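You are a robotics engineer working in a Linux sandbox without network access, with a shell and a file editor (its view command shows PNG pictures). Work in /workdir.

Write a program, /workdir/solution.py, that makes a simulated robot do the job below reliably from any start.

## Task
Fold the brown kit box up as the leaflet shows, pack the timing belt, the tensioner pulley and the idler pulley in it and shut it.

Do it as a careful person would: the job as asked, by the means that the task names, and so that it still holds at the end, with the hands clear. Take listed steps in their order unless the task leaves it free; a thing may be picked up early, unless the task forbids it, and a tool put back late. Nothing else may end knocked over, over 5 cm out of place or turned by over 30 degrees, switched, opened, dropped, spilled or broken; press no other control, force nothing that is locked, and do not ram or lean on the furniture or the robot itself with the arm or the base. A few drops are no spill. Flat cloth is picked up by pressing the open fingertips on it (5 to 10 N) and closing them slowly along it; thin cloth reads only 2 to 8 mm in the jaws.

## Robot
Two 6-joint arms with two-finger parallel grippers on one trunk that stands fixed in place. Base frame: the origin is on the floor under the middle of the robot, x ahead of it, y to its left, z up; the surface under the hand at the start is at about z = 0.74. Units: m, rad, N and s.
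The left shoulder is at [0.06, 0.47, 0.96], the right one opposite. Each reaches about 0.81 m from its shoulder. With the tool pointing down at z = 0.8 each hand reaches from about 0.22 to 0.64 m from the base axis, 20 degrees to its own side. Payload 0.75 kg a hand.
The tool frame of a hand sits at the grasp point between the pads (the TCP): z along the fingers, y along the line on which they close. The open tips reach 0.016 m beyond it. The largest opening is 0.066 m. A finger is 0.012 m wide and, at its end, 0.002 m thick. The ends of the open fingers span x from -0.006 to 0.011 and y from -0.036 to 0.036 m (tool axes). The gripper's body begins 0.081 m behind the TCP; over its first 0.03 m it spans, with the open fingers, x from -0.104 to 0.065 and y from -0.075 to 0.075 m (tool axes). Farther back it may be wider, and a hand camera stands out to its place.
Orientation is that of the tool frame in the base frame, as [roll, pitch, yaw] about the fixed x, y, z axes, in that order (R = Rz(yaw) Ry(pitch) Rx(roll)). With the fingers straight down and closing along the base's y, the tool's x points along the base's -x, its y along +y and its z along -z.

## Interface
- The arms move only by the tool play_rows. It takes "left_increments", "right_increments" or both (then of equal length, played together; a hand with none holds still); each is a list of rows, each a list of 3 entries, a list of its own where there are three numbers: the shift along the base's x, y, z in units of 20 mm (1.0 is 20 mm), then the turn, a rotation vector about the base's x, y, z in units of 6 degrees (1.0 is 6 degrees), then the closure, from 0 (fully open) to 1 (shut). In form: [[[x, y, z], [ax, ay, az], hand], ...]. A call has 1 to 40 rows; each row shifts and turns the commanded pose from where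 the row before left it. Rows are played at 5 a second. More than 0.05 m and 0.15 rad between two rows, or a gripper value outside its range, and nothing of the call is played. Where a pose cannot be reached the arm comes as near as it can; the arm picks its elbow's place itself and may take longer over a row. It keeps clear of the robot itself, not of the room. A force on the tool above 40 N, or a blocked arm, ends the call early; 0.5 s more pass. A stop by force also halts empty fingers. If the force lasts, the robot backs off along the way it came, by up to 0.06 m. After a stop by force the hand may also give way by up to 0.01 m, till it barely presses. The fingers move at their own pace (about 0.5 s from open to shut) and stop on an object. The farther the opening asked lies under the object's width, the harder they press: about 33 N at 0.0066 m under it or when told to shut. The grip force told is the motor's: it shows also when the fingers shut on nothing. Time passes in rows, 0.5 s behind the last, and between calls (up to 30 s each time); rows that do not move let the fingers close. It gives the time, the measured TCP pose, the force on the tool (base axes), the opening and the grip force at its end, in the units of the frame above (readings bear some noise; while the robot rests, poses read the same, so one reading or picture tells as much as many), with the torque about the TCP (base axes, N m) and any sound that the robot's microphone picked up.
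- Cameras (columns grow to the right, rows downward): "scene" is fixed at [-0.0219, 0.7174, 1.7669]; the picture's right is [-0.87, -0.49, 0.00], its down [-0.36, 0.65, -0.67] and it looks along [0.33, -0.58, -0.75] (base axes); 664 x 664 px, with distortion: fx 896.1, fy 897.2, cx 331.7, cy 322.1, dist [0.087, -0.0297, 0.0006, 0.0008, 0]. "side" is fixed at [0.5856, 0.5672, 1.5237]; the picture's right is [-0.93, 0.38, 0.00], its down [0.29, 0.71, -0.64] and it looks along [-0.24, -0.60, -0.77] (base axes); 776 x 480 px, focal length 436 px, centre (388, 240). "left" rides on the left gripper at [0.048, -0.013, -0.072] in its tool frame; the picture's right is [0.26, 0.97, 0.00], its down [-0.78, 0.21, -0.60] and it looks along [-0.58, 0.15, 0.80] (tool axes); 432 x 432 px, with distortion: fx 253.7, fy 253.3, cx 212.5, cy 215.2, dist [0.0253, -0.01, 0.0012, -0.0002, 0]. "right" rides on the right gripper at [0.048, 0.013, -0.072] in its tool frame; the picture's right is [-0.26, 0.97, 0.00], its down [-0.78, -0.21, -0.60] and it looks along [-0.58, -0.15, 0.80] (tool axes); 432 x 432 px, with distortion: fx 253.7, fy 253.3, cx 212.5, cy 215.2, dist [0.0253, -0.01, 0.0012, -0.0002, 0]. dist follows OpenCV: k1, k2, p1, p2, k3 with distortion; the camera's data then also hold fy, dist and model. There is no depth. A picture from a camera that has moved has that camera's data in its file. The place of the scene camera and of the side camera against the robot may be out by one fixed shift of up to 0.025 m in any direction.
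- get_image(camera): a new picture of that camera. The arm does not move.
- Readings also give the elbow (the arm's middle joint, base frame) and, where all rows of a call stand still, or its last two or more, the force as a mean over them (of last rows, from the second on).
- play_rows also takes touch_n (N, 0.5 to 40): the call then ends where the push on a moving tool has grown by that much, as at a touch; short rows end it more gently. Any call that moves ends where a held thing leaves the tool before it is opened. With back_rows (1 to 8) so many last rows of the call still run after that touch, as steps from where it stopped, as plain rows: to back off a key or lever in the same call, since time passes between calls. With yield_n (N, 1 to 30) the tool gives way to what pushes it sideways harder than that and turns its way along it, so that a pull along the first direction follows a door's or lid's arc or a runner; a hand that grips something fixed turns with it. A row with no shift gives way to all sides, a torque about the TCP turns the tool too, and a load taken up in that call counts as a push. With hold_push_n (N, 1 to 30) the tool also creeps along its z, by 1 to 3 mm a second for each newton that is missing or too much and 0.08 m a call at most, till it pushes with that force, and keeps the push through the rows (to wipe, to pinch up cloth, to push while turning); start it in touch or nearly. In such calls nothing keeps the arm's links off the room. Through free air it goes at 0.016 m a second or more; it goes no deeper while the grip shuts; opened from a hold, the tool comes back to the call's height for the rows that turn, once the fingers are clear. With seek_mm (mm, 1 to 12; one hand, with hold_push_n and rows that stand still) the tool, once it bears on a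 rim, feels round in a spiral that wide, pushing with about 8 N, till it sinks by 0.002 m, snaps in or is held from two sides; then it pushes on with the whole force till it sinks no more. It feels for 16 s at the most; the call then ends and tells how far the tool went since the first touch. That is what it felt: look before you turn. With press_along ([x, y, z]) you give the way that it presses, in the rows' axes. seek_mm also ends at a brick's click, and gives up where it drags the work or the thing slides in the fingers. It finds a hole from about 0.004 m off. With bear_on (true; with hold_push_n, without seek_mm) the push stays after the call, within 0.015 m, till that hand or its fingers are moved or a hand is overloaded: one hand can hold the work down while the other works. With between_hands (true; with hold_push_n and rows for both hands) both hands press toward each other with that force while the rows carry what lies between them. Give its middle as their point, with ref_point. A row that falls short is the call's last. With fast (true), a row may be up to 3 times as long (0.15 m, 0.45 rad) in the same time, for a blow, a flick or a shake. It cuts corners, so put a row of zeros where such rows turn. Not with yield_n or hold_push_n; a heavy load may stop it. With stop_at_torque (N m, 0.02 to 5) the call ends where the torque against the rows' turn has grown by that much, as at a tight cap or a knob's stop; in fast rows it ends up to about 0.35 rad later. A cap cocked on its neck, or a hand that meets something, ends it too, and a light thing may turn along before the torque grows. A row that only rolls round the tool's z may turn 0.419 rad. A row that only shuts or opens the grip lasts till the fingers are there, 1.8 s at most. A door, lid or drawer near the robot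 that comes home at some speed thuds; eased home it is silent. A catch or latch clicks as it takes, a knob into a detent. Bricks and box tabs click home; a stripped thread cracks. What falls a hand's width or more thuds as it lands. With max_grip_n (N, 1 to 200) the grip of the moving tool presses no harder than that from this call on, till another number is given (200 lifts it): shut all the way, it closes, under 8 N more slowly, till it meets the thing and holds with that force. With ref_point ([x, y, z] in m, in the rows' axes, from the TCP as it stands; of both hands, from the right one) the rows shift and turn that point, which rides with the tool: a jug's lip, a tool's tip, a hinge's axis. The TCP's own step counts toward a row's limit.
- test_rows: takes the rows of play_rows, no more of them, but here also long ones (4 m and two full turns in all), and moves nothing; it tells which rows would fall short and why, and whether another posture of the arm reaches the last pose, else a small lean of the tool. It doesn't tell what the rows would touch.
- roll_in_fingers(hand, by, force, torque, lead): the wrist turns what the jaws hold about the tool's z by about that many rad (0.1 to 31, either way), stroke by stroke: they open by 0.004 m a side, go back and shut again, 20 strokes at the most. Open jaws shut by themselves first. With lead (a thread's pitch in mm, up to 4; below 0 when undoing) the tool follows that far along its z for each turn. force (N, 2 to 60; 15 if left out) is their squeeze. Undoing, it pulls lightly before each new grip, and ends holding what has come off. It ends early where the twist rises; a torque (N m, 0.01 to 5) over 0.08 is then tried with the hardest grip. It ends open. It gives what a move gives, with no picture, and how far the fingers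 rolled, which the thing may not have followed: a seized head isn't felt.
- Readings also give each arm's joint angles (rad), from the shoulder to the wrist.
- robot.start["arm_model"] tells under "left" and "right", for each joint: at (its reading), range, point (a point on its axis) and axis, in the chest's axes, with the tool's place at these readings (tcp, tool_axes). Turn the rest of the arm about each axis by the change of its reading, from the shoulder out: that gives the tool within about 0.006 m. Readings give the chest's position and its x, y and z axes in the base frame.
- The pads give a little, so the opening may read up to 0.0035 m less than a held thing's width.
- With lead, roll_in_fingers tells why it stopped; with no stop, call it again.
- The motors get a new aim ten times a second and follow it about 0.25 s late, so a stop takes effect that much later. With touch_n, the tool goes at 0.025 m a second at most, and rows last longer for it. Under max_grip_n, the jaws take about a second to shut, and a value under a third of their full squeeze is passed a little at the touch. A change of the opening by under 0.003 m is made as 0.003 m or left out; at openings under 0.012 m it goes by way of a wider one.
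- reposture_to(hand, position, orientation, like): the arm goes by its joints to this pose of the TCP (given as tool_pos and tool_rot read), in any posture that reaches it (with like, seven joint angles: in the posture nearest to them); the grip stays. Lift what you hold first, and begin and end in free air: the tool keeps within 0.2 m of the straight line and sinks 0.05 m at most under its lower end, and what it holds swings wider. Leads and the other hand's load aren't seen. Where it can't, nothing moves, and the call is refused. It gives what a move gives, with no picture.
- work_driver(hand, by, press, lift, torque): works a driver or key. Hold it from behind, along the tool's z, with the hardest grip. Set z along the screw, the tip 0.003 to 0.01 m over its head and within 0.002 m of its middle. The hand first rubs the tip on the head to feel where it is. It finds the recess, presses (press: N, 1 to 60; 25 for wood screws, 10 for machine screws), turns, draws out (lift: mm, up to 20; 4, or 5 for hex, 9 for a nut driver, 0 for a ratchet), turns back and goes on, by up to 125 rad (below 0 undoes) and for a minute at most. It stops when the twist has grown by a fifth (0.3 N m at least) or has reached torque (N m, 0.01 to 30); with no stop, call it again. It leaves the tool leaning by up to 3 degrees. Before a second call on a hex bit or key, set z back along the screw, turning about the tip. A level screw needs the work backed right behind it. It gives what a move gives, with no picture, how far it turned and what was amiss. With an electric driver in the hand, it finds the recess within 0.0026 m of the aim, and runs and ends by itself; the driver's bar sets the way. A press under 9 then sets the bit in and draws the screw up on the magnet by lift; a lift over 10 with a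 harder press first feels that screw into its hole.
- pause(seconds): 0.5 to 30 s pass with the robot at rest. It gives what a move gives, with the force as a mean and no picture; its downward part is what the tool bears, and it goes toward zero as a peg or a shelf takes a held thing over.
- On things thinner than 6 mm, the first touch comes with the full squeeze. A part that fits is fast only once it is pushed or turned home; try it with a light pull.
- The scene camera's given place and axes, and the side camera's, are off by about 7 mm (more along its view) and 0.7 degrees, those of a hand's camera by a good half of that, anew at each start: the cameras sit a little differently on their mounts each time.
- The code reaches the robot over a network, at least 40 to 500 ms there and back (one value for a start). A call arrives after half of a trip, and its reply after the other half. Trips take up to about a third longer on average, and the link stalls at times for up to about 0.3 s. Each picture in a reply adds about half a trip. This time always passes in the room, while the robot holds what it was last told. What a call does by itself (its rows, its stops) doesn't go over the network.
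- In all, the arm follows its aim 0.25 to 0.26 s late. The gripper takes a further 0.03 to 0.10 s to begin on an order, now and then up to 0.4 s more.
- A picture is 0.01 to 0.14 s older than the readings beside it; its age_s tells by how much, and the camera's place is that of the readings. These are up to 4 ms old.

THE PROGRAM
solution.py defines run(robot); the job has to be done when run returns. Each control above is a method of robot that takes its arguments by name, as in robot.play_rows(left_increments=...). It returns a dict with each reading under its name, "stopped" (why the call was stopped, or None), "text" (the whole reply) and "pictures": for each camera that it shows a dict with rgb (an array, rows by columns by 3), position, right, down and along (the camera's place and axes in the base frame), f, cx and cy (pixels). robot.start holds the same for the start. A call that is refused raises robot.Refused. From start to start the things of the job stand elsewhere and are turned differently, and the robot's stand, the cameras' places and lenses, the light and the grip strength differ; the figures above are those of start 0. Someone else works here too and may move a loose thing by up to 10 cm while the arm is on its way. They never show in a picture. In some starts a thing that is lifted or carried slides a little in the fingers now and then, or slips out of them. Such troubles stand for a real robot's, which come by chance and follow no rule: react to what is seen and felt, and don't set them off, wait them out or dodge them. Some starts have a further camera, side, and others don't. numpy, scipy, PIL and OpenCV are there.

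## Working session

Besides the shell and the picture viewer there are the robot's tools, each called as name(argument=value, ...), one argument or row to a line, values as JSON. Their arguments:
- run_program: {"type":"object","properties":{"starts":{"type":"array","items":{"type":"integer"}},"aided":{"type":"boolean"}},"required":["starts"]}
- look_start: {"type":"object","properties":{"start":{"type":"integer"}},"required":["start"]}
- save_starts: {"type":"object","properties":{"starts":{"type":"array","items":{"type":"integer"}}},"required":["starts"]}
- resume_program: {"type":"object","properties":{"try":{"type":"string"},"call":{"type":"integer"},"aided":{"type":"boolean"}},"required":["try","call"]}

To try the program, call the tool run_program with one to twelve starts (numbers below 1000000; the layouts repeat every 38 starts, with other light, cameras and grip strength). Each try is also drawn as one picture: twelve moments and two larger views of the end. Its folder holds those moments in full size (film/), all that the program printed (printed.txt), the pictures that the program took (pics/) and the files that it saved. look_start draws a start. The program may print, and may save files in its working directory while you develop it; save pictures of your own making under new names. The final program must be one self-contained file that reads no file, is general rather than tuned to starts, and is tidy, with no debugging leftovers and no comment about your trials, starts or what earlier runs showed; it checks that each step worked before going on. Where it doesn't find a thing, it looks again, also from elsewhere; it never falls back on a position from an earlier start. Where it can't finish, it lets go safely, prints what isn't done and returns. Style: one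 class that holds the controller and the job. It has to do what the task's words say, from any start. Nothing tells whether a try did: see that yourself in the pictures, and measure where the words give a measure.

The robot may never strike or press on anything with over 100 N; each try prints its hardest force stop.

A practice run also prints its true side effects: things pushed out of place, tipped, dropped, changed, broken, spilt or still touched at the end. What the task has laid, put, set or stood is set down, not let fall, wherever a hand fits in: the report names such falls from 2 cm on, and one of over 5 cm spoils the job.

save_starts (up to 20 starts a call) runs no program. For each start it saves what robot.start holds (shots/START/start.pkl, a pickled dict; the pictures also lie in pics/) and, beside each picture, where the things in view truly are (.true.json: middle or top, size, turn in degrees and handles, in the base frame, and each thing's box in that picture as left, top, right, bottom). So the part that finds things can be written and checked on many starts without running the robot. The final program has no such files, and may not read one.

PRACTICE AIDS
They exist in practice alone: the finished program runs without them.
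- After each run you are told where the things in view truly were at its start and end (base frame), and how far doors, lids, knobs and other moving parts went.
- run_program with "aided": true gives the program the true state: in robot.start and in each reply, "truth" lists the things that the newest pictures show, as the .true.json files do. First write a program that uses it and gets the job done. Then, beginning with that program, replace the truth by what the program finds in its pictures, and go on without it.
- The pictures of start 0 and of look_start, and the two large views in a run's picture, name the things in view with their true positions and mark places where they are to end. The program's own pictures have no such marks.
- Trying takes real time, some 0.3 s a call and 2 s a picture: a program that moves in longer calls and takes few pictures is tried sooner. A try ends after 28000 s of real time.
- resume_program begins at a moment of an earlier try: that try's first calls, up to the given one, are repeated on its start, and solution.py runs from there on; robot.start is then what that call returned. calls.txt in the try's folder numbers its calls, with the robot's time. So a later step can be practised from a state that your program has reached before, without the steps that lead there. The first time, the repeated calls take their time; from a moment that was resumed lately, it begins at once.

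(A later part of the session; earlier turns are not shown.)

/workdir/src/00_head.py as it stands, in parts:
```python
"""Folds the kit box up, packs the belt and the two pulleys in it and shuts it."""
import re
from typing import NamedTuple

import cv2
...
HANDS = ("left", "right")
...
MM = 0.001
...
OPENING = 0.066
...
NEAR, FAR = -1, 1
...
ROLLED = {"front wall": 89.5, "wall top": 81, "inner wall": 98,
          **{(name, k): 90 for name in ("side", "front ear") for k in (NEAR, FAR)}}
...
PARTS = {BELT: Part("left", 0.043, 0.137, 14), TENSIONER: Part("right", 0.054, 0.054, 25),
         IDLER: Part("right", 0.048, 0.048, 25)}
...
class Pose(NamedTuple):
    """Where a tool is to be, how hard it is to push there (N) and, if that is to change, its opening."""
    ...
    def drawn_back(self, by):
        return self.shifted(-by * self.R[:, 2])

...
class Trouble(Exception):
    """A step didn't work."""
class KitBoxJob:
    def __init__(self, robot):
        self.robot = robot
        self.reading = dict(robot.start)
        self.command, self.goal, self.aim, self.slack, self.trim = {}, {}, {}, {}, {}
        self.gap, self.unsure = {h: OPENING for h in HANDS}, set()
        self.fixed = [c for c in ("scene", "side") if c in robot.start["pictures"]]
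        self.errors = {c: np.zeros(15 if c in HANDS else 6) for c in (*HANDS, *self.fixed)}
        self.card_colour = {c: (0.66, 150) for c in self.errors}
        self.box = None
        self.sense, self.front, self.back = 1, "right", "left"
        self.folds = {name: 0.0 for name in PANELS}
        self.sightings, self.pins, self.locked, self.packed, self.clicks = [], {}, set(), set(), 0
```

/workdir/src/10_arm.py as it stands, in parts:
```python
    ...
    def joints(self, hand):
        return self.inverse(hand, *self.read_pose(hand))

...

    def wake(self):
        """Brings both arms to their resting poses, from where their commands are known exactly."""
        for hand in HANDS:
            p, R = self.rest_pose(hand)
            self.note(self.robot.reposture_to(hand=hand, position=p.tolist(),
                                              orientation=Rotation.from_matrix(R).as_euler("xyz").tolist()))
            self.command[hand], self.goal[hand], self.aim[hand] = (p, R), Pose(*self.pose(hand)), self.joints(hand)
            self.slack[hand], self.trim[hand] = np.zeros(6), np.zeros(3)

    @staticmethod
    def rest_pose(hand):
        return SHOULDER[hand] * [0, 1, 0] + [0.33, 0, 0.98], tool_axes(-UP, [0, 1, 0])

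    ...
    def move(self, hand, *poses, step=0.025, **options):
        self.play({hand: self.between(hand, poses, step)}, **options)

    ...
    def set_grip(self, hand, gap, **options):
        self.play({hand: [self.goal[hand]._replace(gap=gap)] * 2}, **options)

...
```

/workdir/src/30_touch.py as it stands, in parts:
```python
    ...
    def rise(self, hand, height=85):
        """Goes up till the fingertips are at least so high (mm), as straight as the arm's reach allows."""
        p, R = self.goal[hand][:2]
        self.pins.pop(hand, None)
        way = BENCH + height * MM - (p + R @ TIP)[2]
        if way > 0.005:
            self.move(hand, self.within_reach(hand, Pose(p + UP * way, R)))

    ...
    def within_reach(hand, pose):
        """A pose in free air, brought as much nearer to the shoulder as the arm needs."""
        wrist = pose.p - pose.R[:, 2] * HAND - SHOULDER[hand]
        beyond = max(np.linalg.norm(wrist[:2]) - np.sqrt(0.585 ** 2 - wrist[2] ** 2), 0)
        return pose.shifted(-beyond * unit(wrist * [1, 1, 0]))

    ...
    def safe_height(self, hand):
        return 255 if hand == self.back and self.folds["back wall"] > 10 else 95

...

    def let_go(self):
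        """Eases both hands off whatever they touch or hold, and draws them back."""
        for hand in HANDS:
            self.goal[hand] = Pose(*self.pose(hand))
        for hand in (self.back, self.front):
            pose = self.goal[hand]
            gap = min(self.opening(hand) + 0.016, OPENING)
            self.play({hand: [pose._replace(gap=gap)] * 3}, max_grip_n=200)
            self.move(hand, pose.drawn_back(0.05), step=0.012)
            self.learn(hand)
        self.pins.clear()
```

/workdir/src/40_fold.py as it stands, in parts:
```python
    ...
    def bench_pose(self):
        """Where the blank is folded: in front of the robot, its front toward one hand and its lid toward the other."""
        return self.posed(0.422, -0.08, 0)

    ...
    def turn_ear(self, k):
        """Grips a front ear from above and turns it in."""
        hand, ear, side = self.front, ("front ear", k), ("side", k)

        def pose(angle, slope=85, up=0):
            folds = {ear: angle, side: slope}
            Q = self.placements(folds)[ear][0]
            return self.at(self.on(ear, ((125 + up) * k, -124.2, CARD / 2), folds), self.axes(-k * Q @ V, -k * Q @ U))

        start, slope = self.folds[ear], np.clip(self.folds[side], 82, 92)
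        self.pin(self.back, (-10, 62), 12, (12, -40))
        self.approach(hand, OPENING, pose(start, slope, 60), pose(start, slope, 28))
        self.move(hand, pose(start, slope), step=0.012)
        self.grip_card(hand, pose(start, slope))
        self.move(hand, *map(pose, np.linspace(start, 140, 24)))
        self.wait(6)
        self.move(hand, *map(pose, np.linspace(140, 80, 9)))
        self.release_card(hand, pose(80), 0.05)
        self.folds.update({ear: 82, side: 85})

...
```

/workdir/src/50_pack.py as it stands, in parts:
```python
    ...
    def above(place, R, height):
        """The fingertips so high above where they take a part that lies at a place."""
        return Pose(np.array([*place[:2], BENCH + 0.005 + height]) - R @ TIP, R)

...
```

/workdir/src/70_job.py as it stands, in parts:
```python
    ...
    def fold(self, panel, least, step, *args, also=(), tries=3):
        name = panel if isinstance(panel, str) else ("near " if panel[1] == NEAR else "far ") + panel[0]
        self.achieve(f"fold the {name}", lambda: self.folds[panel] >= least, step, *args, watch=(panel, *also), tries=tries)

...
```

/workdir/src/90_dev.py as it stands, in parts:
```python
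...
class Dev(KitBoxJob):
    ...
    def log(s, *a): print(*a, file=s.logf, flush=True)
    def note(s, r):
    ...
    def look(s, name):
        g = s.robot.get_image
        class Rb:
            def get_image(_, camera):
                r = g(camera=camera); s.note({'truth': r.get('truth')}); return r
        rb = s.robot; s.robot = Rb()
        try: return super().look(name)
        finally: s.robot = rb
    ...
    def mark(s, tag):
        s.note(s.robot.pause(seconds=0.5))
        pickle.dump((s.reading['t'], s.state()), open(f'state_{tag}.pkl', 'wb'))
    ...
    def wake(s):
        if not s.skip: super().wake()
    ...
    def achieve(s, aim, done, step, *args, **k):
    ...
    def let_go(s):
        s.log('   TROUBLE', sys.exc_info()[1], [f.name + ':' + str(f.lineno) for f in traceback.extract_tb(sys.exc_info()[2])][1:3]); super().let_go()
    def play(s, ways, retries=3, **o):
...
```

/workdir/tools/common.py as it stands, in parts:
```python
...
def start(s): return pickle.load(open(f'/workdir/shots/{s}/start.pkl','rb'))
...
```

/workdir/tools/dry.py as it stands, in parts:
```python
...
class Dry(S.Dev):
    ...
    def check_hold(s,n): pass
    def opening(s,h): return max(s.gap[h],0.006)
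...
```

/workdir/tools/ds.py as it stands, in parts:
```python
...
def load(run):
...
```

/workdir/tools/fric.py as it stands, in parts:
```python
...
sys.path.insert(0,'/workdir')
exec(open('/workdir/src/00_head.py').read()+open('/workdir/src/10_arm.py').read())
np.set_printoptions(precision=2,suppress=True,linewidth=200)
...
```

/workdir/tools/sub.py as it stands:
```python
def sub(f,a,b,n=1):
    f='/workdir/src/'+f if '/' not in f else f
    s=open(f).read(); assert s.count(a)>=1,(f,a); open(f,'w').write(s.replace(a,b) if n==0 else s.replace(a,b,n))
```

```bash
cd /workdir && cat src/50_pack.py src/70_job.py src/90_dev.py mk.py tools/dryq.py; ls; ls runs | tail -8
```

```text
    # ------------------------------------------------------------ handling the parts

    def grasp_axes(self, name, place):
        """Tool axes for taking a part: across the belt, or across the arm's reach for a pulley."""
        hand, point = PARTS[name].hand, np.array([*place[:2], BENCH])
        R = self.reaching(hand, point, 0 if name == BELT else 6)
        if name != BELT:
            return R
        across = rot_z(place[2]) @ V
        return tool_axes(R[:, 2], across * np.sign(across @ R[:, 1]))

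    @staticmethod
    def above(place, R, height):
        """The fingertips so high above where they take a part that lies at a place."""
        return Pose(np.array([*place[:2], BENCH + 0.005 + height]) - R @ TIP, R)

    def take(self, name, place):
        """Homes in on a part with the hand's camera, and grips it; gives its place and the tool's axes."""
        part = PARTS[name]
        for height, span in ((0.10, 0.13), (0.035, 0.04)):
            R = self.grasp_axes(name, place)
            self.approach(part.hand, OPENING, self.above(place, R, height))
            score, place = self.match_part(name, self.look(part.hand), place[:2], (span, span))
            if score < 0.68:
                raise Trouble(f"the {name} is no longer where it was")
        R = self.grasp_axes(name, place)
        self.move(part.hand, self.above(place, R, 0.028), self.above(place, R, 0), step=0.012)
        self.set_grip(part.hand, 0, max_grip_n=part.grip)
        self.wait(1)
        self.check_hold(name)
        return place, R

    def check_hold(self, name):
        part = PARTS[name]
        if abs(self.opening(part.hand) - part.width + 0.0015) > 0.007:
            raise Trouble(f"the {name} isn't in the jaws")

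    def transfer(self, name, place, goal, closing, floor=0.0, height=0.035):
        """Carries a part to a goal at that height and sets it down there, with the jaws along a line."""
        hand = PARTS[name].hand
        place, R = self.take(name, place)
        turns = [rot_z(np.arctan2(k * closing[1], k * closing[0]) - np.arctan2(R[1, 1], R[0, 1])) @ R for k in (1, -1)]
        end = min(turns, key=lambda Q: abs(self.inverse(hand, goal + 0.06 * UP, Q)[5]))
        self.move(hand, self.above(place, R, 0.02), self.within_reach(hand, self.above(place, R, height)))
        self.check_hold(name)
        self.move(hand, self.within_reach(hand, self.above(goal, end, height)), self.above(goal, end, min(height, 0.06)))
        self.check_hold(name)
        self.move(hand, self.above(goal, end, floor + 0.006), self.above(goal, end, floor), step=0.012)
        self.set_grip(hand, min(PARTS[name].width + 0.011, OPENING), max_grip_n=200)
        self.move(hand, self.above(goal, end, 0.06))

    def footprint(self, name, place):
        """Points along a part's middle line; it reaches half its width beyond them."""
        reach = (PARTS[name].length - PARTS[name].width) / 2
        return np.array([*place[:2], BENCH]) + np.outer(np.linspace(-reach, reach, 5), rot_z(place[2]) @ U)

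    def clearance(self, name, place, box):
        """How far a part at a place is from the flat blank in that pose."""
        outline = self.world(OUTLINE, box)
        inside = max(cv2.pointPolygonTest(outline[:, :2].astype(np.float32), tuple(point[:2]), True)
                     for point in self.footprint(name, place))
        return -inside - PARTS[name].width / 2

    def is_awkward(self, name, place):
        """Whether a part lies so far away that it has to be taken anew before it goes into the box."""
        return self.lean_for(PARTS[name].hand, np.array([*place[:2], BENCH])) > (4 if name == BELT else 16)

    def is_in_the_way(self, name, place):
        end, half = self.bench_pose(), PARTS[name].width / 2
        u, v, _ = ((self.footprint(name, place) - [*end[:2], BENCH]) @ self.box_axes(end[2])).T
        return (np.any((np.abs(u) < 0.185 + half) & (v > -0.255 - half) & (v < 0.375 + half))
                or min(self.clearance(name, place, box) for box in blend([self.box, end], 8)) < 0.008)

    def set_aside(self, name, places):
        """Moves a part to the nearest free spot at its hand's end of the bench.  A far pulley is taken with the
        tool leant outward; that lean is turned aside on the way, lest the wrist straighten."""
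        m = np.sign(SHOULDER[PARTS[name].hand][1])
        farthest = max(m * place[1] for place in places.values())
        spots = [np.array([x, m * y, 0]) for x in np.arange(0.40 if name == BELT else 0.34, 0.59, 0.02)
                 for y in (0.40, 0.42, min(max(farthest, 0.42), 0.5))]

        def cost(spot):
            room = min([np.linalg.norm(spot[:2] - place[:2]) - 0.095 for other, place in places.items() if other != name]
                       + [self.clearance(name, spot, self.box) - 0.025, 0.0])
            return np.linalg.norm(spot[:2] - places[name][:2]) - 30 * room

        spot = min(spots, key=cost)
        askew = 50 if name != BELT and self.is_awkward(name, places[name]) else 0
        self.transfer(name, places[name], np.array([*spot[:2], BENCH]), rot_z(np.radians(askew)) @ V)
        places[name] = spot

    def clear_bench(self):
        """Sets the parts aside that are in the way of the blank, or awkward to reach."""
        places = {name: self.find_part(name) for name in PARTS}
        for name in PARTS:
            if self.is_in_the_way(name, places[name]) or self.is_awkward(name, places[name]):
                self.set_aside(name, places)

    def is_inside(self, name, place):
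        u, v, _ = np.abs(self.local(self.footprint(name, place))).max(0) + PARTS[name].width / 2 / MM
        return u < 92 and v < 92

    def pack(self, name):
        """Puts a part in the box: the belt in the half on the robot's left, the pulleys in the other."""
        hand = PARTS[name].hand
        self.park("left" if hand == "right" else "right")
        place = self.find_part(name)
        if not self.is_inside(name, place):
            if self.is_awkward(name, place):
                places = {other: self.find_part(other) for other in PARTS if PARTS[other].hand == hand}
                self.set_aside(name, places)
                place = places[name]
            u = {BELT: 0, TENSIONER: -38, IDLER: 40}[name]
            goal = self.world((u, 38 if hand == self.back else -32, 0))
            self.transfer(name, place, goal, self.heading(V if name == BELT else U), CARD * MM,
                          0.225 if hand == self.back else 0.075)
            score, place = self.match_part(name, self.look(hand), goal[:2], (0.05, 0.05))
            if score < 0.6 or not self.is_inside(name, place):
                raise Trouble(f"the {name} isn't in the box")
        self.packed.add(name)

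    # -------------------------------------------------------------------- the job

    def achieve(self, aim, done, step, *args, watch=(), tries=3):
        """Does a step and looks at the box, till that shows the step done or, with nothing to show, it ran through."""
        for _ in range(tries):
            if done and done():
                return
            former, through = dict(self.folds), True
            try:
                step(*args)
            except (Trouble, self.robot.Refused) as trouble:
                print(f"Trouble on the way to {aim}: {trouble}.")
                self.let_go()
                through = False
            self.fit_box(self.overlook(), watch, former)
            if done() if done else through:
                return
        raise Trouble(f"could not {aim}")

    def fold(self, panel, least, step, *args, also=(), tries=3):
        name = panel if isinstance(panel, str) else ("near " if panel[1] == NEAR else "far ") + panel[0]
        self.achieve(f"fold the {name}", lambda: self.folds[panel] >= least, step, *args, watch=(panel, *also), tries=tries)

    def is_in_place(self):
        return np.all(np.abs(self.box - self.bench_pose()) < (0.01, 0.012, 0.05))

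    def is_rolled(self):
        return self.folds["front wall"] > 82 and self.folds["wall top"] + self.folds["inner wall"] > 140

    def is_shut(self):
        return self.folds["back wall"] > 82 and self.folds["back wall"] + self.folds["lid"] > 176

    def work(self):
        self.wake()
        self.achieve("find the blank", None, self.survey, 0.19)
        self.achieve("clear the bench", None, self.clear_bench, tries=4)
        self.achieve("slide the blank into place", self.is_in_place, self.slide_blank, tries=4)
        self.achieve("measure the blank", None, self.survey, 0.10)
        for k in (NEAR, FAR):
            ears = ("front ear", k), ("back ear", k)
            self.fold(ears[0], 14, self.pick_up_ear, k, tries=5)
            self.fold(("side", k), 14, self.lift_side, k, also=ears[:1])
            self.fold(("side", k), 76, self.sweep_side, k, also=ears)
        for k in (FAR, NEAR):
            self.fold(("front ear", k), 68, self.turn_ear, k)
        for k in (FAR, NEAR):
            self.fold(("back ear", k), 68, self.sweep_ear, k)
        self.fold("front wall", 8, self.lift_front)
        self.achieve("roll the front wall", self.is_rolled, self.roll_front, watch=("front wall", "wall top", "inner wall"))
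        self.locked.update(ROLLED)
        self.achieve("lock the front wall", None, self.lock_front)
        self.fold("back wall", 28, self.raise_back, also=("lid",))
        for k in (NEAR, FAR):
            self.fold(("wing", k), 65, self.turn_wing, k)
        for k in (FAR, NEAR):
            self.fold(("wing", k), 87, self.pinch_wing, k)
        self.fold("flap", 52, self.bend_flap)
        for name in PARTS:
            self.achieve(f"pack the {name}", lambda: name in self.packed, self.pack, name, tries=4)
        self.achieve("shut the lid", self.is_shut, self.shut_lid, watch=("back wall", "lid", "flap"))


import pickle, base64, zlib, copy, sys, traceback
np.set_printoptions(precision=1, suppress=True, linewidth=200)
SHORT = {'front wall':'fw','wall top':'wt','inner wall':'iw','back wall':'bw','lid':'lid','flap':'flap','side':'s','front ear':'fe','back ear':'be','wing':'w'}
def short(n): return SHORT[n] if isinstance(n, str) else SHORT[n[0]] + 'NF'[n[1] > 0]
STATE = None; CHEAT = False; STOP = None; PROBE = ()
class Dev(KitBoxJob):
    def __init__(s, robot):
        s.truth = {}; s.piclog = []; s.count = 0; s.skip = 0; s.depth = 0; s.logf = open('log.txt', 'w'); s.stepname = ''
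        super().__init__(robot if 'scene' in robot.start.get('pictures', {}) else type('R', (), {'start': dict(robot.start, pictures={'scene': 0})}))
        s.robot = robot; s.reading = dict(robot.start); s.note(robot.start)
    def log(s, *a): print(*a, file=s.logf, flush=True)
    def note(s, r):
        if r.get('truth'):
            for t in s.truth.values(): t['stale'] = t.get('stale', 0) + 1
        for t in r.get('truth') or []: s.truth[t['name'].replace('brown kit box ', '')] = dict(t)
        w, l, b = (s.truth.get(n) for n in ('back wall', 'lid', 'brown kit box'))
        if l and b and not l.get('stale') and (not w or w.get('stale')):
            yaw = np.radians(b['yaw']); d = (np.array(l['centre']) - b['centre']) * 1e3; a = np.radians(l['now'])
            s.truth['back wall'] = dict(now=np.degrees(np.arctan2(d[2], d[:2] @ [-np.sin(yaw), np.cos(yaw)] - 91.6) - np.arctan2(86.5 * np.sin(a), 48 + 86.5 * np.cos(a))), centre=[0, 0, 0], derived=True)
        ex = [l for l in (r.get('text') or '').split('\n') if l and not l.startswith(('t:', 'left_', 'right_', 'chest ', 'left joints allow', 'right joints allow', 'truth', 'stops so far'))]
        if ex: s.log('   >>', ' | '.join(ex)[:120])
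        return super().note(r)
    def look(s, name):
        g = s.robot.get_image
        class Rb:
            def get_image(_, camera):
                r = g(camera=camera); s.note({'truth': r.get('truth')}); return r
        rb = s.robot; s.robot = Rb()
        try: return super().look(name)
        finally: s.robot = rb
    def state(s):
        return copy.deepcopy({k: {h: tuple(g) for h, g in v.items()} if k == 'goal' else v for k, v in s.__dict__.items() if k not in ('robot', 'sightings', 'piclog', 'reading', 'truth', 'logf', 'skip', 'depth')})
    def mark(s, tag):
        s.note(s.robot.pause(seconds=0.5))
        pickle.dump((s.reading['t'], s.state()), open(f'state_{tag}.pkl', 'wb'))
    def restore(s):
        s.__dict__.update(pickle.loads(zlib.decompress(base64.b64decode(STATE)))); s.sightings = []
        s.goal = {h: Pose(*g) for h, g in s.goal.items()}; s.skip, s.count = s.count, 0
    def tname(s, n):
        if isinstance(n, str): return {'flap': 'lid flap'}.get(n, n)
        return ('left ' if n[1] * s.sense < 0 else 'right ') + {'wing': 'lid wing'}.get(n[0], n[0])
    def true(s, n, age=3):
        t = s.truth.get(s.tname(n), {}); return t.get('now', np.nan) if t.get('stale', 0) <= age else np.nan
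    def true_box(s):
        b = s.truth.get('brown kit box')
        if not b or s.box is None: return None
        t = np.array([*b['centre'][:2], np.radians(b['yaw'])]); t[2] = s.box[2] + (t[2] - s.box[2] + np.pi) % (2 * np.pi) - np.pi
        if not hasattr(s, 'off'): s.off = (s.box - t) * [1, 1, 0]
        return t + s.off
    def wake(s):
        if not s.skip: super().wake()
    def survey(s, h):
        super().survey(h); s.__dict__.pop('off', None); s.true_box(); s.log('survey', s.box * [1e3, 1e3, 57.3], getattr(s, 'off', np.zeros(3)) * 1e3)
        for n in HANDS: s.log('  ', n, s.errors[n] * 1e3)
        pickle.dump([(b, [{k: v for k, v in p.items() if k != 'colours'} for p in P]) for b, P in s.sightings], open('survey.pkl', 'wb'))
    def achieve(s, aim, done, step, *args, **k):
        if s.depth: return super().achieve(aim, done, step, *args, **k)
        s.count += 1
        if s.count <= s.skip: return
        if STOP and s.count > STOP: raise Trouble('STOP')
        s.count -= 1; s.mark(s.count + 1); s.count += 1; s.stepname = step.__name__
        s.log(f"{s.count} {step.__name__} {' '.join(map(str, args))} t={s.reading['t']:.0f}")
        s.depth += 1
        try: super().achieve(aim, done, step, *args, **k)
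        finally: s.depth -= 1
    def let_go(s):
        s.log('   TROUBLE', sys.exc_info()[1], [f.name + ':' + str(f.lineno) for f in traceback.extract_tb(sys.exc_info()[2])][1:3]); super().let_go()
    def play(s, ways, retries=3, **o):
        try: super().play(ways, retries, **o)
        finally:
            f = sys._getframe(1)
            while f.f_code.co_name in ('move', 'go', 'move_both', 'set_grip', 'approach', 'grip_card', 'release_card'): f = f.f_back
            if s.box is not None and f.f_code.co_name not in ('survey', 'overlook', 'rise', 'find_part', 'play', 'park'):
                o = f'      .{f.f_code.co_name}:{f.f_lineno}'
                for h in ways: o += f" {'FB'[h == s.back]}{s.fingertip(h)} e{s.local(s.pose(h)[0]) - s.local(s.goal[h][0])} F{np.round(np.array(s.reading[h + '_contact_force']) @ s.box_axes(s.box[2])).astype(int)} g{s.opening(h) * 1e3:.1f}"
                s.log(o, s.truthline(0))
    def truthline(s, age=3):
        t = s.true_box()
        if t is None: return ''
        return f"| box {np.round(s.local([*t[:2], BENCH])[:2]).astype(int)} {np.degrees(t[2] - s.box[2]) * s.sense:.0f} " + ' '.join(f'{short(n)}{s.true(n, age):.0f}' for n in list(PANELS)[1:] if abs(s.true(n, age)) > 1.5)
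    def fit_box(s, pictures, watch, former):
        before = s.state(); t = s.true_box()
        s.piclog.append(dict(pictures=[{k: v for k, v in p.items() if k != 'colours'} for p in pictures], watch=watch, former=former, state=before, box=t, folds={n: s.true(n) for n in list(PANELS)[1:]}, step=f'{s.count} {s.stepname}'))
        if CHEAT:
            s.log('   true', s.truthline()); s.box = t
            s.folds.update({n: s.true(n) for n in list(PANELS)[1:] if np.isfinite(s.true(n))})
        else:
            was = s.box; super().fit_box(pictures, watch, former); now, s.box = s.box, was; d = np.r_[s.local([*now[:2], BENCH])[:2], np.degrees(now[2] - was[2]) * s.sense]; s.box = now
            s.log('   seen', d.round().astype(int), ' '.join(f'{short(n)}{a:.0f}' + (f'({s.true(n):.0f})' if abs(s.true(n) - a) > 3 else '') for n, a in s.folds.items() if n in watch or abs(a - former[n]) > 3 or abs(s.true(n) - a) > 5), s.truthline().split(']')[0][6:])
    def match_part(s, name, picture, centre, span):
        score, place = super().match_part(name, picture, centre, span); t = s.truth.get(name)
        s.log(f"      match {name} {picture['name']} {score:.2f}", np.array(place) * [1e3, 1e3, 57.3], (np.array(place[:2]) - t['centre'][:2] - s.off[:2]) * 1e3 if t else '')
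        return score, place
def run(robot):
    s = Dev(robot)
    if STATE: s.restore()
    try: experiment(s) if 'experiment' in globals() else s.work()
    except Trouble as e: print('TROUBLE', e); s.log('END', e); s.look('scene'); s.count -= 1; s.mark('fail')
    finally: pickle.dump(s.piclog, open('pics.pkl', 'wb'))
    print('steps', s.count)
#!/usr/bin/env python3
"""mk.py final | [from=RUN:TAG] [exp=FILE] [CHEAT=True] [STOP=n]"""
import sys,glob,pickle,zlib,base64
src=''.join(open(f).read() for f in sorted(glob.glob('/workdir/src/[0-8]*.py')))
if sys.argv[1:]==['final']:
    src+=open('/workdir/src/99_run.py').read()
else:
    src+=open('/workdir/src/90_dev.py').read()
    for a in sys.argv[1:]:
        k,v=a.split('=')
        if k=='exp': src+=open(v).read()
        elif k=='from':
            r,tag=v.split(':'); r=glob.glob(f'/workdir/runs/{r}*')[0]
            t,st=pickle.load(open(f'{r}/state_{tag}.pkl','rb'))
            src+='\nSTATE=%r\n'%base64.b64encode(zlib.compress(pickle.dumps(st)))
            L=[l.split() for l in open(f'{r}/calls.txt')]
            print('resume',r.split('/')[-1],[l[0] for l in L if l[3]=='pause' and abs(float(l[1])-t)<0.15])
        else: src+=f'\n{k}={v}\n'
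open('/workdir/solution.py','w').write(src); compile(src,'solution.py','exec')
"""margins of the wrist's rolls"""
import sys,os,numpy as np
sys.path.insert(0,'/workdir/tools')
import dry as D
S=D.S
def check(s,poses,gaps):
    o={}
    for h in s.ways:
        j=S.KitBoxJob.inverse(h,*poses[h][:2]); o[h[0]+'joint'],o[h[0]+'joint_n']=min(zip(np.degrees([3.14-abs(j[3]),3.14-abs(j[5]),j[4]+0.2]),'q3 q5 q4'.split()))
        p,R=poses[h][:2]; o[h[0]+'reach']=(0.604-np.linalg.norm(p-R[:,2]*S.HAND-S.SHOULDER[h]))*1e3
    return o
D.check=check; D.LIM.update(joint=22,reach=15)
os.chdir('/tmp')
for n in [int(a) for a in sys.argv[1:] if a.isdigit()] or range(38):
    s=D.Dry(D.Fake(n)); s.n=n; print(n)
    try: s.work()
    except S.Trouble as e: print(e)
exp
mk.py
mk.sh
old
pics
runs
shots
solution.py
src
start0
tools
v
054_start1
055_start1
056_start1
057_start1
058_start0
058_start16
058_start5
058_start9
```

```bash
cd /workdir && cat tools/sub.py && grep -v '^      \.' runs/057_start1/log.txt | cut -c1-170 | head -90; python3 - <<'E'
import pickle
for n in range(3,27):
    try:
        t,s=pickle.load(open(f'runs/057_start1/state_{n}.pkl','rb')); print(n,round(t),(s['box']*[1e3,1e3,57.3]).round(1))
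    except Exception as e: print(n,e)
E
```

```text
def sub(f,a,b,n=1):
    f='/workdir/src/'+f if '/' not in f else f
    s=open(f).read(); assert s.count(a)>=1,(f,a); open(f,'w').write(s.replace(a,b) if n==0 else s.replace(a,b,n))
survey 14 [430.8 -92.2  -3.8] [-4.2 -1.2 -0. ]
1 clear_bench  t=73
      match timing belt left 0.57 [410.  352.5  -4. ] [33.2  0.7]
      match timing belt scene 0.83 [378.5 357.   -4. ] [1.7 5.2]
      match tensioner pulley right 0.43 [ 602.  -286.5    0. ] [ 0.2 -1.3]
      match tensioner pulley scene 0.87 [ 599.  -283.5    0. ] [-2.8  1.7]
      match idler pulley right 0.98 [ 419. -333.    0.] [0.2 1.2]
      match tensioner pulley right 0.09 [ 627.5 -156.     0. ] [ 25.7 129.2]
   TROUBLE the tensioner pulley is no longer where it was ['clear_bench:1183', 'set_aside:1175']
   true | box [0 0] 1 
      match timing belt left 0.54 [408.5 342.  -76. ] [31.7 -9.8]
      match timing belt scene 0.83 [378.5 357.   -4. ] [1.7 5.2]
      match tensioner pulley right 0.44 [ 602. -288.    0.] [ 0.2 -2.8]
      match tensioner pulley scene 0.87 [ 599.  -283.5    0. ] [-2.8  1.7]
      match idler pulley right 0.98 [ 419. -333.    0.] [0.2 1.2]
      match tensioner pulley right 0.87 [ 600.5 -283.5    0. ] [-1.3  1.7]
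      match tensioner pulley right 0.00 [ 600.5 -283.5    0. ] [-1.3  1.7]
   TROUBLE the tensioner pulley is no longer where it was ['clear_bench:1183', 'set_aside:1175']
   true | box [0 0] 0 
      match timing belt left 0.56 [389. 354.  -4.] [12.2  2.2]
      match timing belt scene 0.83 [378.5 357.   -4. ] [1.7 5.2]
      match tensioner pulley right 0.44 [ 602.  -286.5    0. ] [ 0.2 -1.3]
      match tensioner pulley scene 0.87 [ 599.  -283.5    0. ] [-2.8  1.7]
      match idler pulley right 0.98 [ 419. -333.    0.] [0.2 1.2]
      match tensioner pulley right 0.87 [ 600.5 -283.5    0. ] [-1.3  1.7]
      match tensioner pulley right 0.88 [ 600.5 -285.     0. ] [-1.3  0.2]
      match idler pulley right 0.95 [ 417.5 -334.5    0. ] [-1.3 -0.3]
      match idler pulley right 0.89 [ 419.  -334.5    0. ] [ 0.2 -0.3]
   true | box [0 0] 0 
2 slide_blank  t=176
   true | box [ 2 -3] -1 
3 pick_up_ear -1 t=196
   true | box [ 1 -2] 0 
4 lift_side -1 t=221
   true | box [ 1 -1] -1 sN25 feN35
5 sweep_side -1 t=250
   true | box [2 0] 0 sN92 feN-27 beN-28
6 pick_up_ear 1 t=288
   true | box [1 0] 1 sN92 feN-27 beN-28
7 lift_side 1 t=307
   true | box [-1  0] 0 sN92 feN-27 beN-28 sF25
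8 sweep_side 1 t=335
   true | box [-7 -3] -3 sN92 beN-28 sF83 feF-3
9 turn_ear 1 t=381
   true | box [-2  1] 0 sN92 feN-27 beN-28 sF83 feF80
10 turn_ear -1 t=419
   true | box [ 1 -1] 0 sN85 feN81 beN-28 sF83 feF80
11 sweep_ear 1 t=466
   true | box [0 4] 0 sN85 feN81 beN-28 sF75 feF80 beF90
12 sweep_ear -1 t=497
   true | box [0 0] 0 sN88 feN81 beN88 sF75 feF80 beF90
13 lift_front  t=520
   true | box [5 5] 0 fw18 sN90 feN82 beN88 feF80 beF90
14 roll_front  t=552
   >> stopped in row 15 (right hand): the held thing left the tool; the commanded pose is now the measured one
   >> stopped in row 3 (right hand): the held thing left the tool; the commanded pose is now the measured one
   true | box [0 0] 0 fw90 wt77 iw102 sN91 feN90 beN88 sF89 feF90 beF90
15 raise_back  t=596
   >> heard: click, click
   true | box [-1 -2] 0 fw90 wt80 iw99 bw40 lid6 sN91 feN90 sF89 feF90
16 turn_wing -1 t=651
   true | box [-1  1] 1 fw90 wt80 iw99 bw40 lid7 sN90 feN90 wN80 sF89 feF90
17 turn_wing 1 t=700
   true | box [-1  0] 0 fw90 wt81 iw98 bw40 lid7 sN90 feN90 wN80 sF89 feF90 wF80
18 pinch_wing 1 t=747
   true | box [-5  0] 3 fw90 wt81 iw98 bw41 lid7 sN90 feN90 wN80 sF89 feF90 wF91
19 pinch_wing -1 t=795
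   >> stopped in row 8 (left hand): the held thing left the tool; the commanded pose is now the measured one
   true | box [0 2] -1 fw90 wt81 iw98 bw41 lid7 sN90 feN90 wN94 sF89 feF90 wF91
20 bend_flap  t=854
   true | box [0 0] 0 fw90 wt81 iw98 bw38 lid7 flap64 sN90 feN90 wN94 sF89 feF90 wF91
21 pack timing belt t=899
      match timing belt left 0.59 [408.5 352.5  -2. ] [31.7  0.7]
      match timing belt scene 0.83 [378.5 355.5  -4. ] [1.7 3.7]
      match timing belt left 0.99 [380.  352.5  -2. ] [3.2 0.7]
      match timing belt left 0.99 [380.  352.5  -2. ] [3.2 0.7]
      match timing belt left 0.97 [399.6  46.2  -2. ] [-0.2  1.5]
   true | box [0 0] 0 fw90 wt81 iw98 bw38 lid7 flap64 sN90 beN87 wN94 sF89 feF90 wF91
22 pack tensioner pulley t=940
      match tensioner pulley right 0.88 [ 579.5 -403.5    0. ] [-1.3 -0.3]
      match tensioner pulley right 0.03 [ 653.  -304.5    0. ] [72.2 98.7]
   TROUBLE the tensioner pulley is no longer where it was ['pack:1201', 'transfer:1127']
   true | box [0 0] 0 fw90 wt81 iw98 bw39 lid7 flap64 sN90 feN90 wN94 sF89 feF90 wF91
      match tensioner pulley right 0.88 [ 578.  -403.5    0. ] [-2.8 -0.3]
      match tensioner pulley right 0.86 [ 581. -402.    0.] [0.2 1.2]
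      match tensioner pulley right 0.88 [ 579.5 -403.5    0. ] [-1.3 -0.3]
      match tensioner pulley right 0.87 [354.7 -17.9   0. ] [-1.1 -0.7]
   true | box [-1  0] 0 fw90 wt81 iw98 bw38 lid7 flap64 sN90 feN90 wN94 sF89 feF90 wF91
23 pack idler pulley t=998
      match idler pulley right 0.98 [ 419. -399.    0.] [-0.8  1.2]
3 196 [423.8 -83.2  -1. ]
4 221 [424.8 -85.2  -1. ]
5 250 [425.8 -86.2  -2. ]
6 288 [427.8 -86.2  -2. ]
7 307 [428.8 -86.2  -1. ]
8 335 [427.8 -86.2  -1. ]
9 381 [420.8 -89.2  -4. ]
10 419 [418.8 -88.2  -4. ]
11 466 [419.8 -89.2  -4. ]
12 497 [419.8 -85.2  -4. ]
13 520 [419.8 -85.2  -4. ]
14 552 [424.8 -80.2  -4. ]
15 596 [424.8 -80.2  -4. ]
16 651 [409.8  -2.2  16. ]
17 700 [408.8   0.8  17. ]
18 747 [ 4.088e+02 -2.000e-01  1.600e+01]
19 795 [404.8  -1.2  19. ]
20 854 [419.8   1.8  -9. ]
21 899 [399.8   9.8  -2. ]
22 940 [399.8   9.8  -2. ]
23 998 [398.8   9.8  -2. ]
24 1032 [398.8   9.8  -2. ]
25 [Errno 2] No such file or directory: 'runs/057_start1/state_25.pkl'
26 [Errno 2] No such file or directory: 'runs/057_start1/state_26.pkl'
```

```bash
cd /workdir && cat > /tmp/e.py <<'E'
import sys; sys.path.insert(0,'/workdir/tools')
from sub import sub
sub('00_head.py','import re\n','import re\nfrom contextlib import suppress\n')
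sub('40_fold.py','start, slope = self.folds[ear], np.clip(self.folds[side], 82, 92)','start, slope = max(self.folds[ear], -20), np.clip(self.folds[side], 82, 92)')
sub('10_arm.py','''    def wake(self):
        """Brings both arms to their resting poses, from where their commands are known exactly."""
        for hand in HANDS:
            p, R = self.rest_pose(hand)
            self.note(self.robot.reposture_to(hand=hand, position=p.tolist(),
                                              orientation=Rotation.from_matrix(R).as_euler("xyz").tolist()))
            self.command[hand], self.goal[hand], self.aim[hand] = (p, R), Pose(*self.pose(hand)), self.joints(hand)
            self.slack[hand], self.trim[hand] = np.zeros(6), np.zeros(3)
''','''    def reset(self, hand):
        """Brings an arm to its resting pose and posture, from where its commands are known exactly."""
        p, R = self.rest_pose(hand)
        self.note(self.robot.reposture_to(hand=hand, position=p.tolist(), like=list(self.robot.start[hand + "_joint angles"]),
                                          orientation=Rotation.from_matrix(R).as_euler("xyz").tolist()))
        self.command[hand], self.goal[hand], self.aim[hand] = (p, R), Pose(*self.pose(hand)), self.joints(hand)
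        self.slack[hand], self.trim[hand] = np.zeros(6), np.zeros(3)
        self.unsure.discard(hand)
''')
sub('00_head.py','''        self.robot = robot
''','''        self.robot, self.mishaps = robot, (Trouble, robot.Refused)
''')
s=open('/workdir/src/30_touch.py').read()
s=s[:s.index('    def let_go')]+'''    def let_go(self):
        """Eases both hands off whatever they touch or hold, and takes them to their resting poses."""
        for hand in self.goal:
            self.goal[hand] = Pose(*self.pose(hand))
        hands = [hand for hand in (self.back, self.front) if hand in self.goal]
        for hand in hands:
            pose = self.goal[hand]
            with suppress(*self.mishaps):
                self.play({hand: [pose._replace(gap=min(self.opening(hand) + 0.016, OPENING))] * 3}, max_grip_n=200)
                self.move(hand, self.within_reach(hand, pose.drawn_back(0.05)), step=0.012)
        for hand in hands:
            with suppress(*self.mishaps):
                self.rise(hand, self.safe_height(hand) + 50)
            with suppress(*self.mishaps):
                self.reset(hand)
'''
open('/workdir/src/30_touch.py','w').write(s)
sub('50_pack.py','''        self.move(hand, self.above(place, R, 0.02), self.within_reach(hand, self.above(place, R, height)))
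        self.check_hold(name)
        self.move(hand, self.within_reach(hand, self.above(goal, end, height)), self.above(goal, end, min(height, 0.06)))
        self.check_hold(name)
        self.move(hand, self.above(goal, end, floor + 0.006), self.above(goal, end, floor), step=0.012)
        self.set_grip(hand, min(PARTS[name].width + 0.011, OPENING), max_grip_n=200)
        self.move(hand, self.above(goal, end, 0.06))
''','''        try:
            self.move(hand, self.above(place, R, 0.02))
            self.set_down(name, goal, end, floor, height)
        except self.mishaps:
            self.set_down(name, place, R, 0.0, height)
            raise

    def set_down(self, name, place, R, floor, height):
        """Lifts the part in the jaws to that height, takes it to a place and lets go of it on the floor there."""
        hand = PARTS[name].hand
        self.check_hold(name)
        self.rise(hand, height / MM + 5)
        self.check_hold(name)
        self.move(hand, self.within_reach(hand, self.above(place, R, height)), self.above(place, R, min(height, 0.06)))
        self.check_hold(name)
        self.move(hand, self.above(place, R, floor + 0.006), self.above(place, R, floor), step=0.012)
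        self.set_grip(hand, min(PARTS[name].width + 0.011, OPENING), max_grip_n=200)
        self.move(hand, self.above(place, R, 0.06))
''')
s=open('/workdir/src/70_job.py').read()
s=s.replace('except (Trouble, self.robot.Refused) as trouble','except self.mishaps as trouble')
s=s[:s.index('    def fold(')]+'''    def fold(self, panel, least, step, *args, also=(), tries=3):
        """Does a step till a panel stands at an angle of at least so many degrees."""
        def attempt():
            if self.folds["front wall"] < 8 and not self.is_in_place(3):
                self.place_blank()
            step(*args)

        name = panel if isinstance(panel, str) else ("near " if panel[1] == NEAR else "far ") + panel[0]
        self.achieve(f"fold the {name}", lambda: self.folds[panel] >= least, attempt, watch=(panel, *also), tries=tries)

    def is_in_place(self, latitude=1):
        return np.all(np.abs(self.box - self.bench_pose()) < np.multiply((0.01, 0.012, 0.05), latitude))

    def is_rolled(self):
        return self.folds["front wall"] > 82 and self.folds["wall top"] + self.folds["inner wall"] > 140

    def is_shut(self):
        return self.folds["back wall"] > 82 and self.folds["back wall"] + self.folds["lid"] > 176

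    def place_blank(self):
        self.achieve("slide the blank into place", self.is_in_place, self.slide_blank, tries=4)

    def lay_out(self):
        for hand in HANDS:
            self.reset(hand)
        self.achieve("find the blank", None, self.survey, 0.19)
        self.achieve("clear the bench", None, self.clear_bench, tries=4)
        self.place_blank()
        self.achieve("measure the blank", None, self.survey, 0.10)

    def fold_tray(self):
        for k in (NEAR, FAR):
            ears = ("front ear", k), ("back ear", k)
            self.fold(ears[0], 14, self.pick_up_ear, k, tries=5)
            self.fold(("side", k), 14, self.lift_side, k, also=ears[:1])
            self.fold(("side", k), 76, self.sweep_side, k, also=ears)
        for k in (FAR, NEAR):
            self.fold(("front ear", k), 68, self.turn_ear, k)
        for k in (FAR, NEAR):
            self.fold(("back ear", k), 68, self.sweep_ear, k)
        self.fold("front wall", 8, self.lift_front)
        self.achieve("roll the front wall", self.is_rolled, self.roll_front, watch=("front wall", "wall top", "inner wall"))
        self.locked.update(ROLLED)
        self.achieve("lock the front wall", None, self.lock_front)

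    def fold_lid(self):
        self.fold("back wall", 28, self.raise_back, also=("lid",))
        for k in (NEAR, FAR):
            self.fold(("wing", k), 65, self.turn_wing, k)
        for k in (FAR, NEAR):
            with suppress(Trouble):
                self.fold(("wing", k), 87, self.pinch_wing, k, tries=2)
            self.fold(("wing", k), 82, self.pinch_wing, k, tries=2)
        self.fold("flap", 52, self.bend_flap)

    def fill(self):
        for name in PARTS:
            self.achieve(f"pack the {name}", lambda: name in self.packed, self.pack, name, tries=4)

    def shut(self):
        self.achieve("shut the lid", self.is_shut, self.shut_lid, watch=("back wall", "lid", "flap"))

    def work(self):
        stages = [("laying the blank out", self.lay_out), ("folding the sides, ears and front wall", self.fold_tray),
                  ("folding the back wall, wings and flap", self.fold_lid), ("packing the parts", self.fill),
                  ("shutting the lid", self.shut)]
        for done, (_, stage) in enumerate(stages):
            try:
                stage()
            except self.mishaps as trouble:
                self.let_go()
                print(f"Gave up: {trouble}. Not done: {'; '.join(name for name, _ in stages[done:])}.")
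                return
        print("The box is folded, packed and shut.")
'''
open('/workdir/src/70_job.py','w').write(s)
open('/workdir/src/99_run.py','w').write('''

def run(robot):
    KitBoxJob(robot).work()
''')
sub('90_dev.py','''type('R', (), {'start': dict(robot.start, pictures={'scene': 0})}))''','''type('R', (), {'start': dict(robot.start, pictures={'scene': 0}), 'Refused': robot.Refused}))''')
sub('90_dev.py','''    def wake(s):
        if not s.skip: super().wake()
''','''    def reset(s, hand):
        if s.count >= s.skip: super().reset(hand)
''')
sub('90_dev.py',"'truth', 'logf', 'skip', 'depth')","'truth', 'logf', 'skip', 'depth', 'mishaps')")
sub('90_dev.py',"""        if STOP and s.count > STOP: raise Trouble('STOP')
        s.count -= 1; s.mark(s.count + 1); s.count += 1; s.stepname = step.__name__
        s.log(f"{s.count} {step.__name__} {' '.join(map(str, args))} t={s.reading['t']:.0f}")
""","""        if STOP and s.count > STOP: raise Stop()
        if done and done(): return
        s.count -= 1; s.mark(s.count + 1); s.count += 1; s.stepname = step.__name__
        if s.stepname == 'attempt': c = dict(zip(step.__code__.co_freevars, (x.cell_contents for x in step.__closure__))); s.stepname = c['step'].__name__ + str(list(c['args']))
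        s.log(f"{s.count} {s.stepname} {' '.join(map(str, args))} t={s.reading['t']:.0f}")
""")
sub('90_dev.py',"class Dev(","class Stop(Exception): pass\nclass Dev(")
sub('90_dev.py',"""    except Trouble as e: print('TROUBLE', e); s.log('END', e); s.look('scene'); s.count -= 1; s.mark('fail')
""","""    except Stop: s.look('scene'); s.count -= 1; s.mark('stop')
""")
sub('90_dev.py',"""sys.exc_info()[2])][1:3]); super().let_go()""","""sys.exc_info()[2])][1:4]); super().let_go()""")
E
python3 /tmp/e.py && ./mk.py && cat tools/dry.py | head -80; python3 -c "
import pickle; s=pickle.load(open('shots/0/start.pkl','rb')); print([k for k in s]); print(s['left_joint angles'])"
```

```text
"""dry run of solution.py: kinematics only, prints clearances per call"""
import sys,os,numpy as np,cv2
sys.path.insert(0,'/workdir'); sys.path.insert(0,'/workdir/tools')
import solution as S
from scipy.spatial import cKDTree
from common import start,truth
def boxpts(x,y,z,d=7):
    g=[np.linspace(a,b,max(2,int((b-a)/d)+1)) for a,b in (x,y,z)]
    P=np.stack(np.meshgrid(*g,indexing='ij'),-1); m=np.zeros(P.shape[:3],bool)
    m[[0,-1]]=m[:,[0,-1]]=m[:,:,[0,-1]]=True; return P[m]
def finger():
    P=[]
    for z in np.r_[np.arange(16,-47,-3.5),np.arange(-47,-80,-7)]:
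        t=min(1,(16-z)/63); xa,xb=-2.5-24.5*t,8+19*t; ya=(16-z)*0.087; yb=2+26*t
        n=int(2+t*6)
        P+=[(x,y,z) for x in np.linspace(xa,xb,n) for y in (ya,yb)]+[(x,(ya+yb)/2,z) for x in (xa,xb)]
    return np.array(P)
FIN=finger()
def cyl(r,z0,z1,d=12):
    return np.array([(r*np.cos(a),r*np.sin(a),z) for a in np.arange(0,6.28,0.4) for z in np.arange(z0,z1,d)])
def body(m):
    return np.r_[boxpts((-27,27),(-75,75),(-105,-78)),boxpts((27,68),(-13*m-16,-13*m+16),(-100,-70)),boxpts((-118,-60),(-24,24),(-148,-103)),boxpts((-60,-20),(-15,15),(-140,-110)),cyl(32,-225,-105)]
BODY={'left':body(1),'right':body(-1)}
def cloud(hand,p,R,gap):
    f=np.r_[FIN+[0,gap/2,0],FIN*[1,-1,1]-[0,gap/2,0]]
    q=S.KitBoxJob.inverse(hand,p,R); Rf=S.rot_z(q[0])@S.rot_y(q[1]+q[2]); wr=p-R[:,2]*S.HAND
    return p+f*1e-3@R.T, np.r_[p+BODY[hand]*1e-3@R.T, wr+cyl(32,-300,10,20)*1e-3@Rf.T], q
def panel_dist(s,P,skip=()):
    L=s.local(P); best=(999,None)
    L=L[L[:,2]<330]
    if not len(L): return best
    for n,(R,t) in s.placements().items():
        if n in skip: continue
        Q=(L-t)@R; c=S.PANELS[n][3]; e=np.roll(c,-1,0)-c; N=np.c_[e[:,1],-e[:,0]]/np.linalg.norm(e,axis=1)[:,None]
        d2=((Q[:,None,:2]-c)*N).sum(2).max(1); dz=np.abs(Q[:,2]-1.5)-1.5
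        d=np.where((d2<0)&(dz<0),np.maximum(d2,dz),np.hypot(np.maximum(d2,0),np.maximum(dz,0))).min()
        if d<best[0]: best=(d,n)
    return best
def check(s,poses,gaps):
    C={h:cloud(h,*poses[h][:2],gaps[h]) for h in S.HANDS}; o={}
    A,B=np.r_[C['left'][0],C['left'][1]],np.r_[C['right'][0],C['right'][1]]; dd,ii=cKDTree(A).query(B); j=dd.argmin(); o['hands']=dd[j]*1e3
    o['hands_n']='L%s R%s'%tuple(np.round((P-poses[h][0])@poses[h][1]*1e3).astype(int) for P,h in ((A[ii[j]],'left'),(B[j],'right')))
    for h,(F,B,q) in C.items():
        k=h[0]; A=np.r_[F,B]
        o[k+'bench']=(B[:,2].min()-0.74)*1e3
        o[k+'plat']=np.maximum(A[:,0]-0.165,A[:,2]-0.83).min()*1e3
        o[k+'leaf']=(0.62+0.55*(A[:,2]-0.74)-A[:,0])[(A[:,2]<1.02)&(np.abs(A[:,1]-0.05)<0.3)].min(initial=1)*1e3
        p,R=poses[h][:2]; o[k+'reach']=(0.598-np.linalg.norm(p-R[:,2]*S.HAND-S.SHOULDER[h]))*1e3
        o[k+'joint'],o[k+'joint_n']=min(zip(np.degrees([3.05-abs(q[3]),3.05-abs(q[5]),q[4]-0.2,2.2-q[4],1.22-q[1],3.1-q[2]]),'q3 q5 q4 q4+ q1 q2'.split()))
        if s.box is not None: o[k+'body'],o[k+'body_n']=panel_dist(s,B); o[k+'fing'],o[k+'fing_n']=panel_dist(s,F)
    return o
LIM=dict(hands=18,bench=15,plat=20,leaf=10,reach=3,joint=5,body=10,fing=2)
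class Fake:
    Refused=KeyboardInterrupt
    def __init__(r,n): r.start=start(n); r.n=0
    def pause(r,seconds): return {'stopped':None,'t':0}
    def get_image(r,camera): return {'pictures':r.start['pictures']}
class Dry(S.Dev):
    def play(s,ways,retries=0,**o):
        only=os.environ.get("ONLY")
        s.ways={}
        for hand,way in ways.items():
            g=s.gap[hand]; G=[]
            for w in way: g=g if w.gap is None else w.gap; G.append(g)
            s.ways[hand]=(G,list(way))
        s.rows_for(ways)
        worst={}; n=max([len(w[1]) for w in s.ways.values()]+[1]); prev=None
        for i in range(n if not only or s.stepname in only.split(",") else 0):
            poses={h:(s.ways[h][1][min(i,len(s.ways[h][1])-1)] if h in s.ways else s.goal[h]) for h in S.HANDS}
            gaps={h:1000*(s.ways[h][0][min(i,len(s.ways[h][0])-1)] if h in s.ways else s.gap[h]) for h in S.HANDS}
            r=check(s,poses,gaps)
            for k,v in r.items():
                if not k.endswith('_n') and (k not in worst or v<worst[k][0]): worst[k]=(v,i,r.get(k+'_n',''))
            q=np.r_[[S.KitBoxJob.inverse(h,*poses[h][:2]) for h in S.HANDS]]
            if prev is not None and np.abs(q-prev).max()>1: print('   !! joint jump',i,np.abs(q-prev).max(1))
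            prev=q
        worst={k:v for k,v in worst.items() if k[1:]!='fing' or sys._getframe(2).f_code.co_name in ('go','overlook')}
        bad=[f'{k} {v:.0f}@{i}/{n} {nm}' for k,(v,i,nm) in worst.items() if v<LIM[k if k=='hands' else k[1:]] and (k=='hands' or k[1:]=='body' or any(h[0]==k[0] for h in s.ways))]
        f=sys._getframe(1)
        while f.f_code.co_name in('move','go','move_both','set_grip','approach','grip_card','release_card'): f=f.f_back
['stopped', 'text', 't', 'left_tool_pos', 'left_tool_rot', 'left_contact_force', 'left_ft_torque', 'left_finger_gap', 'left_grip_force', 'left_joint angles', 'left_elbow', 'right_tool_pos', 'right_tool_rot', 'right_contact_force', 'right_ft_torque', 'right_finger_gap', 'right_grip_force', 'right_joint angles', 'right_elbow', 'chest position', 'chest axes', 'pictures', 'arm_model']
[0.935, 0.433, 0.0, 1.201, 0.002, 1.532, 0.93]
```

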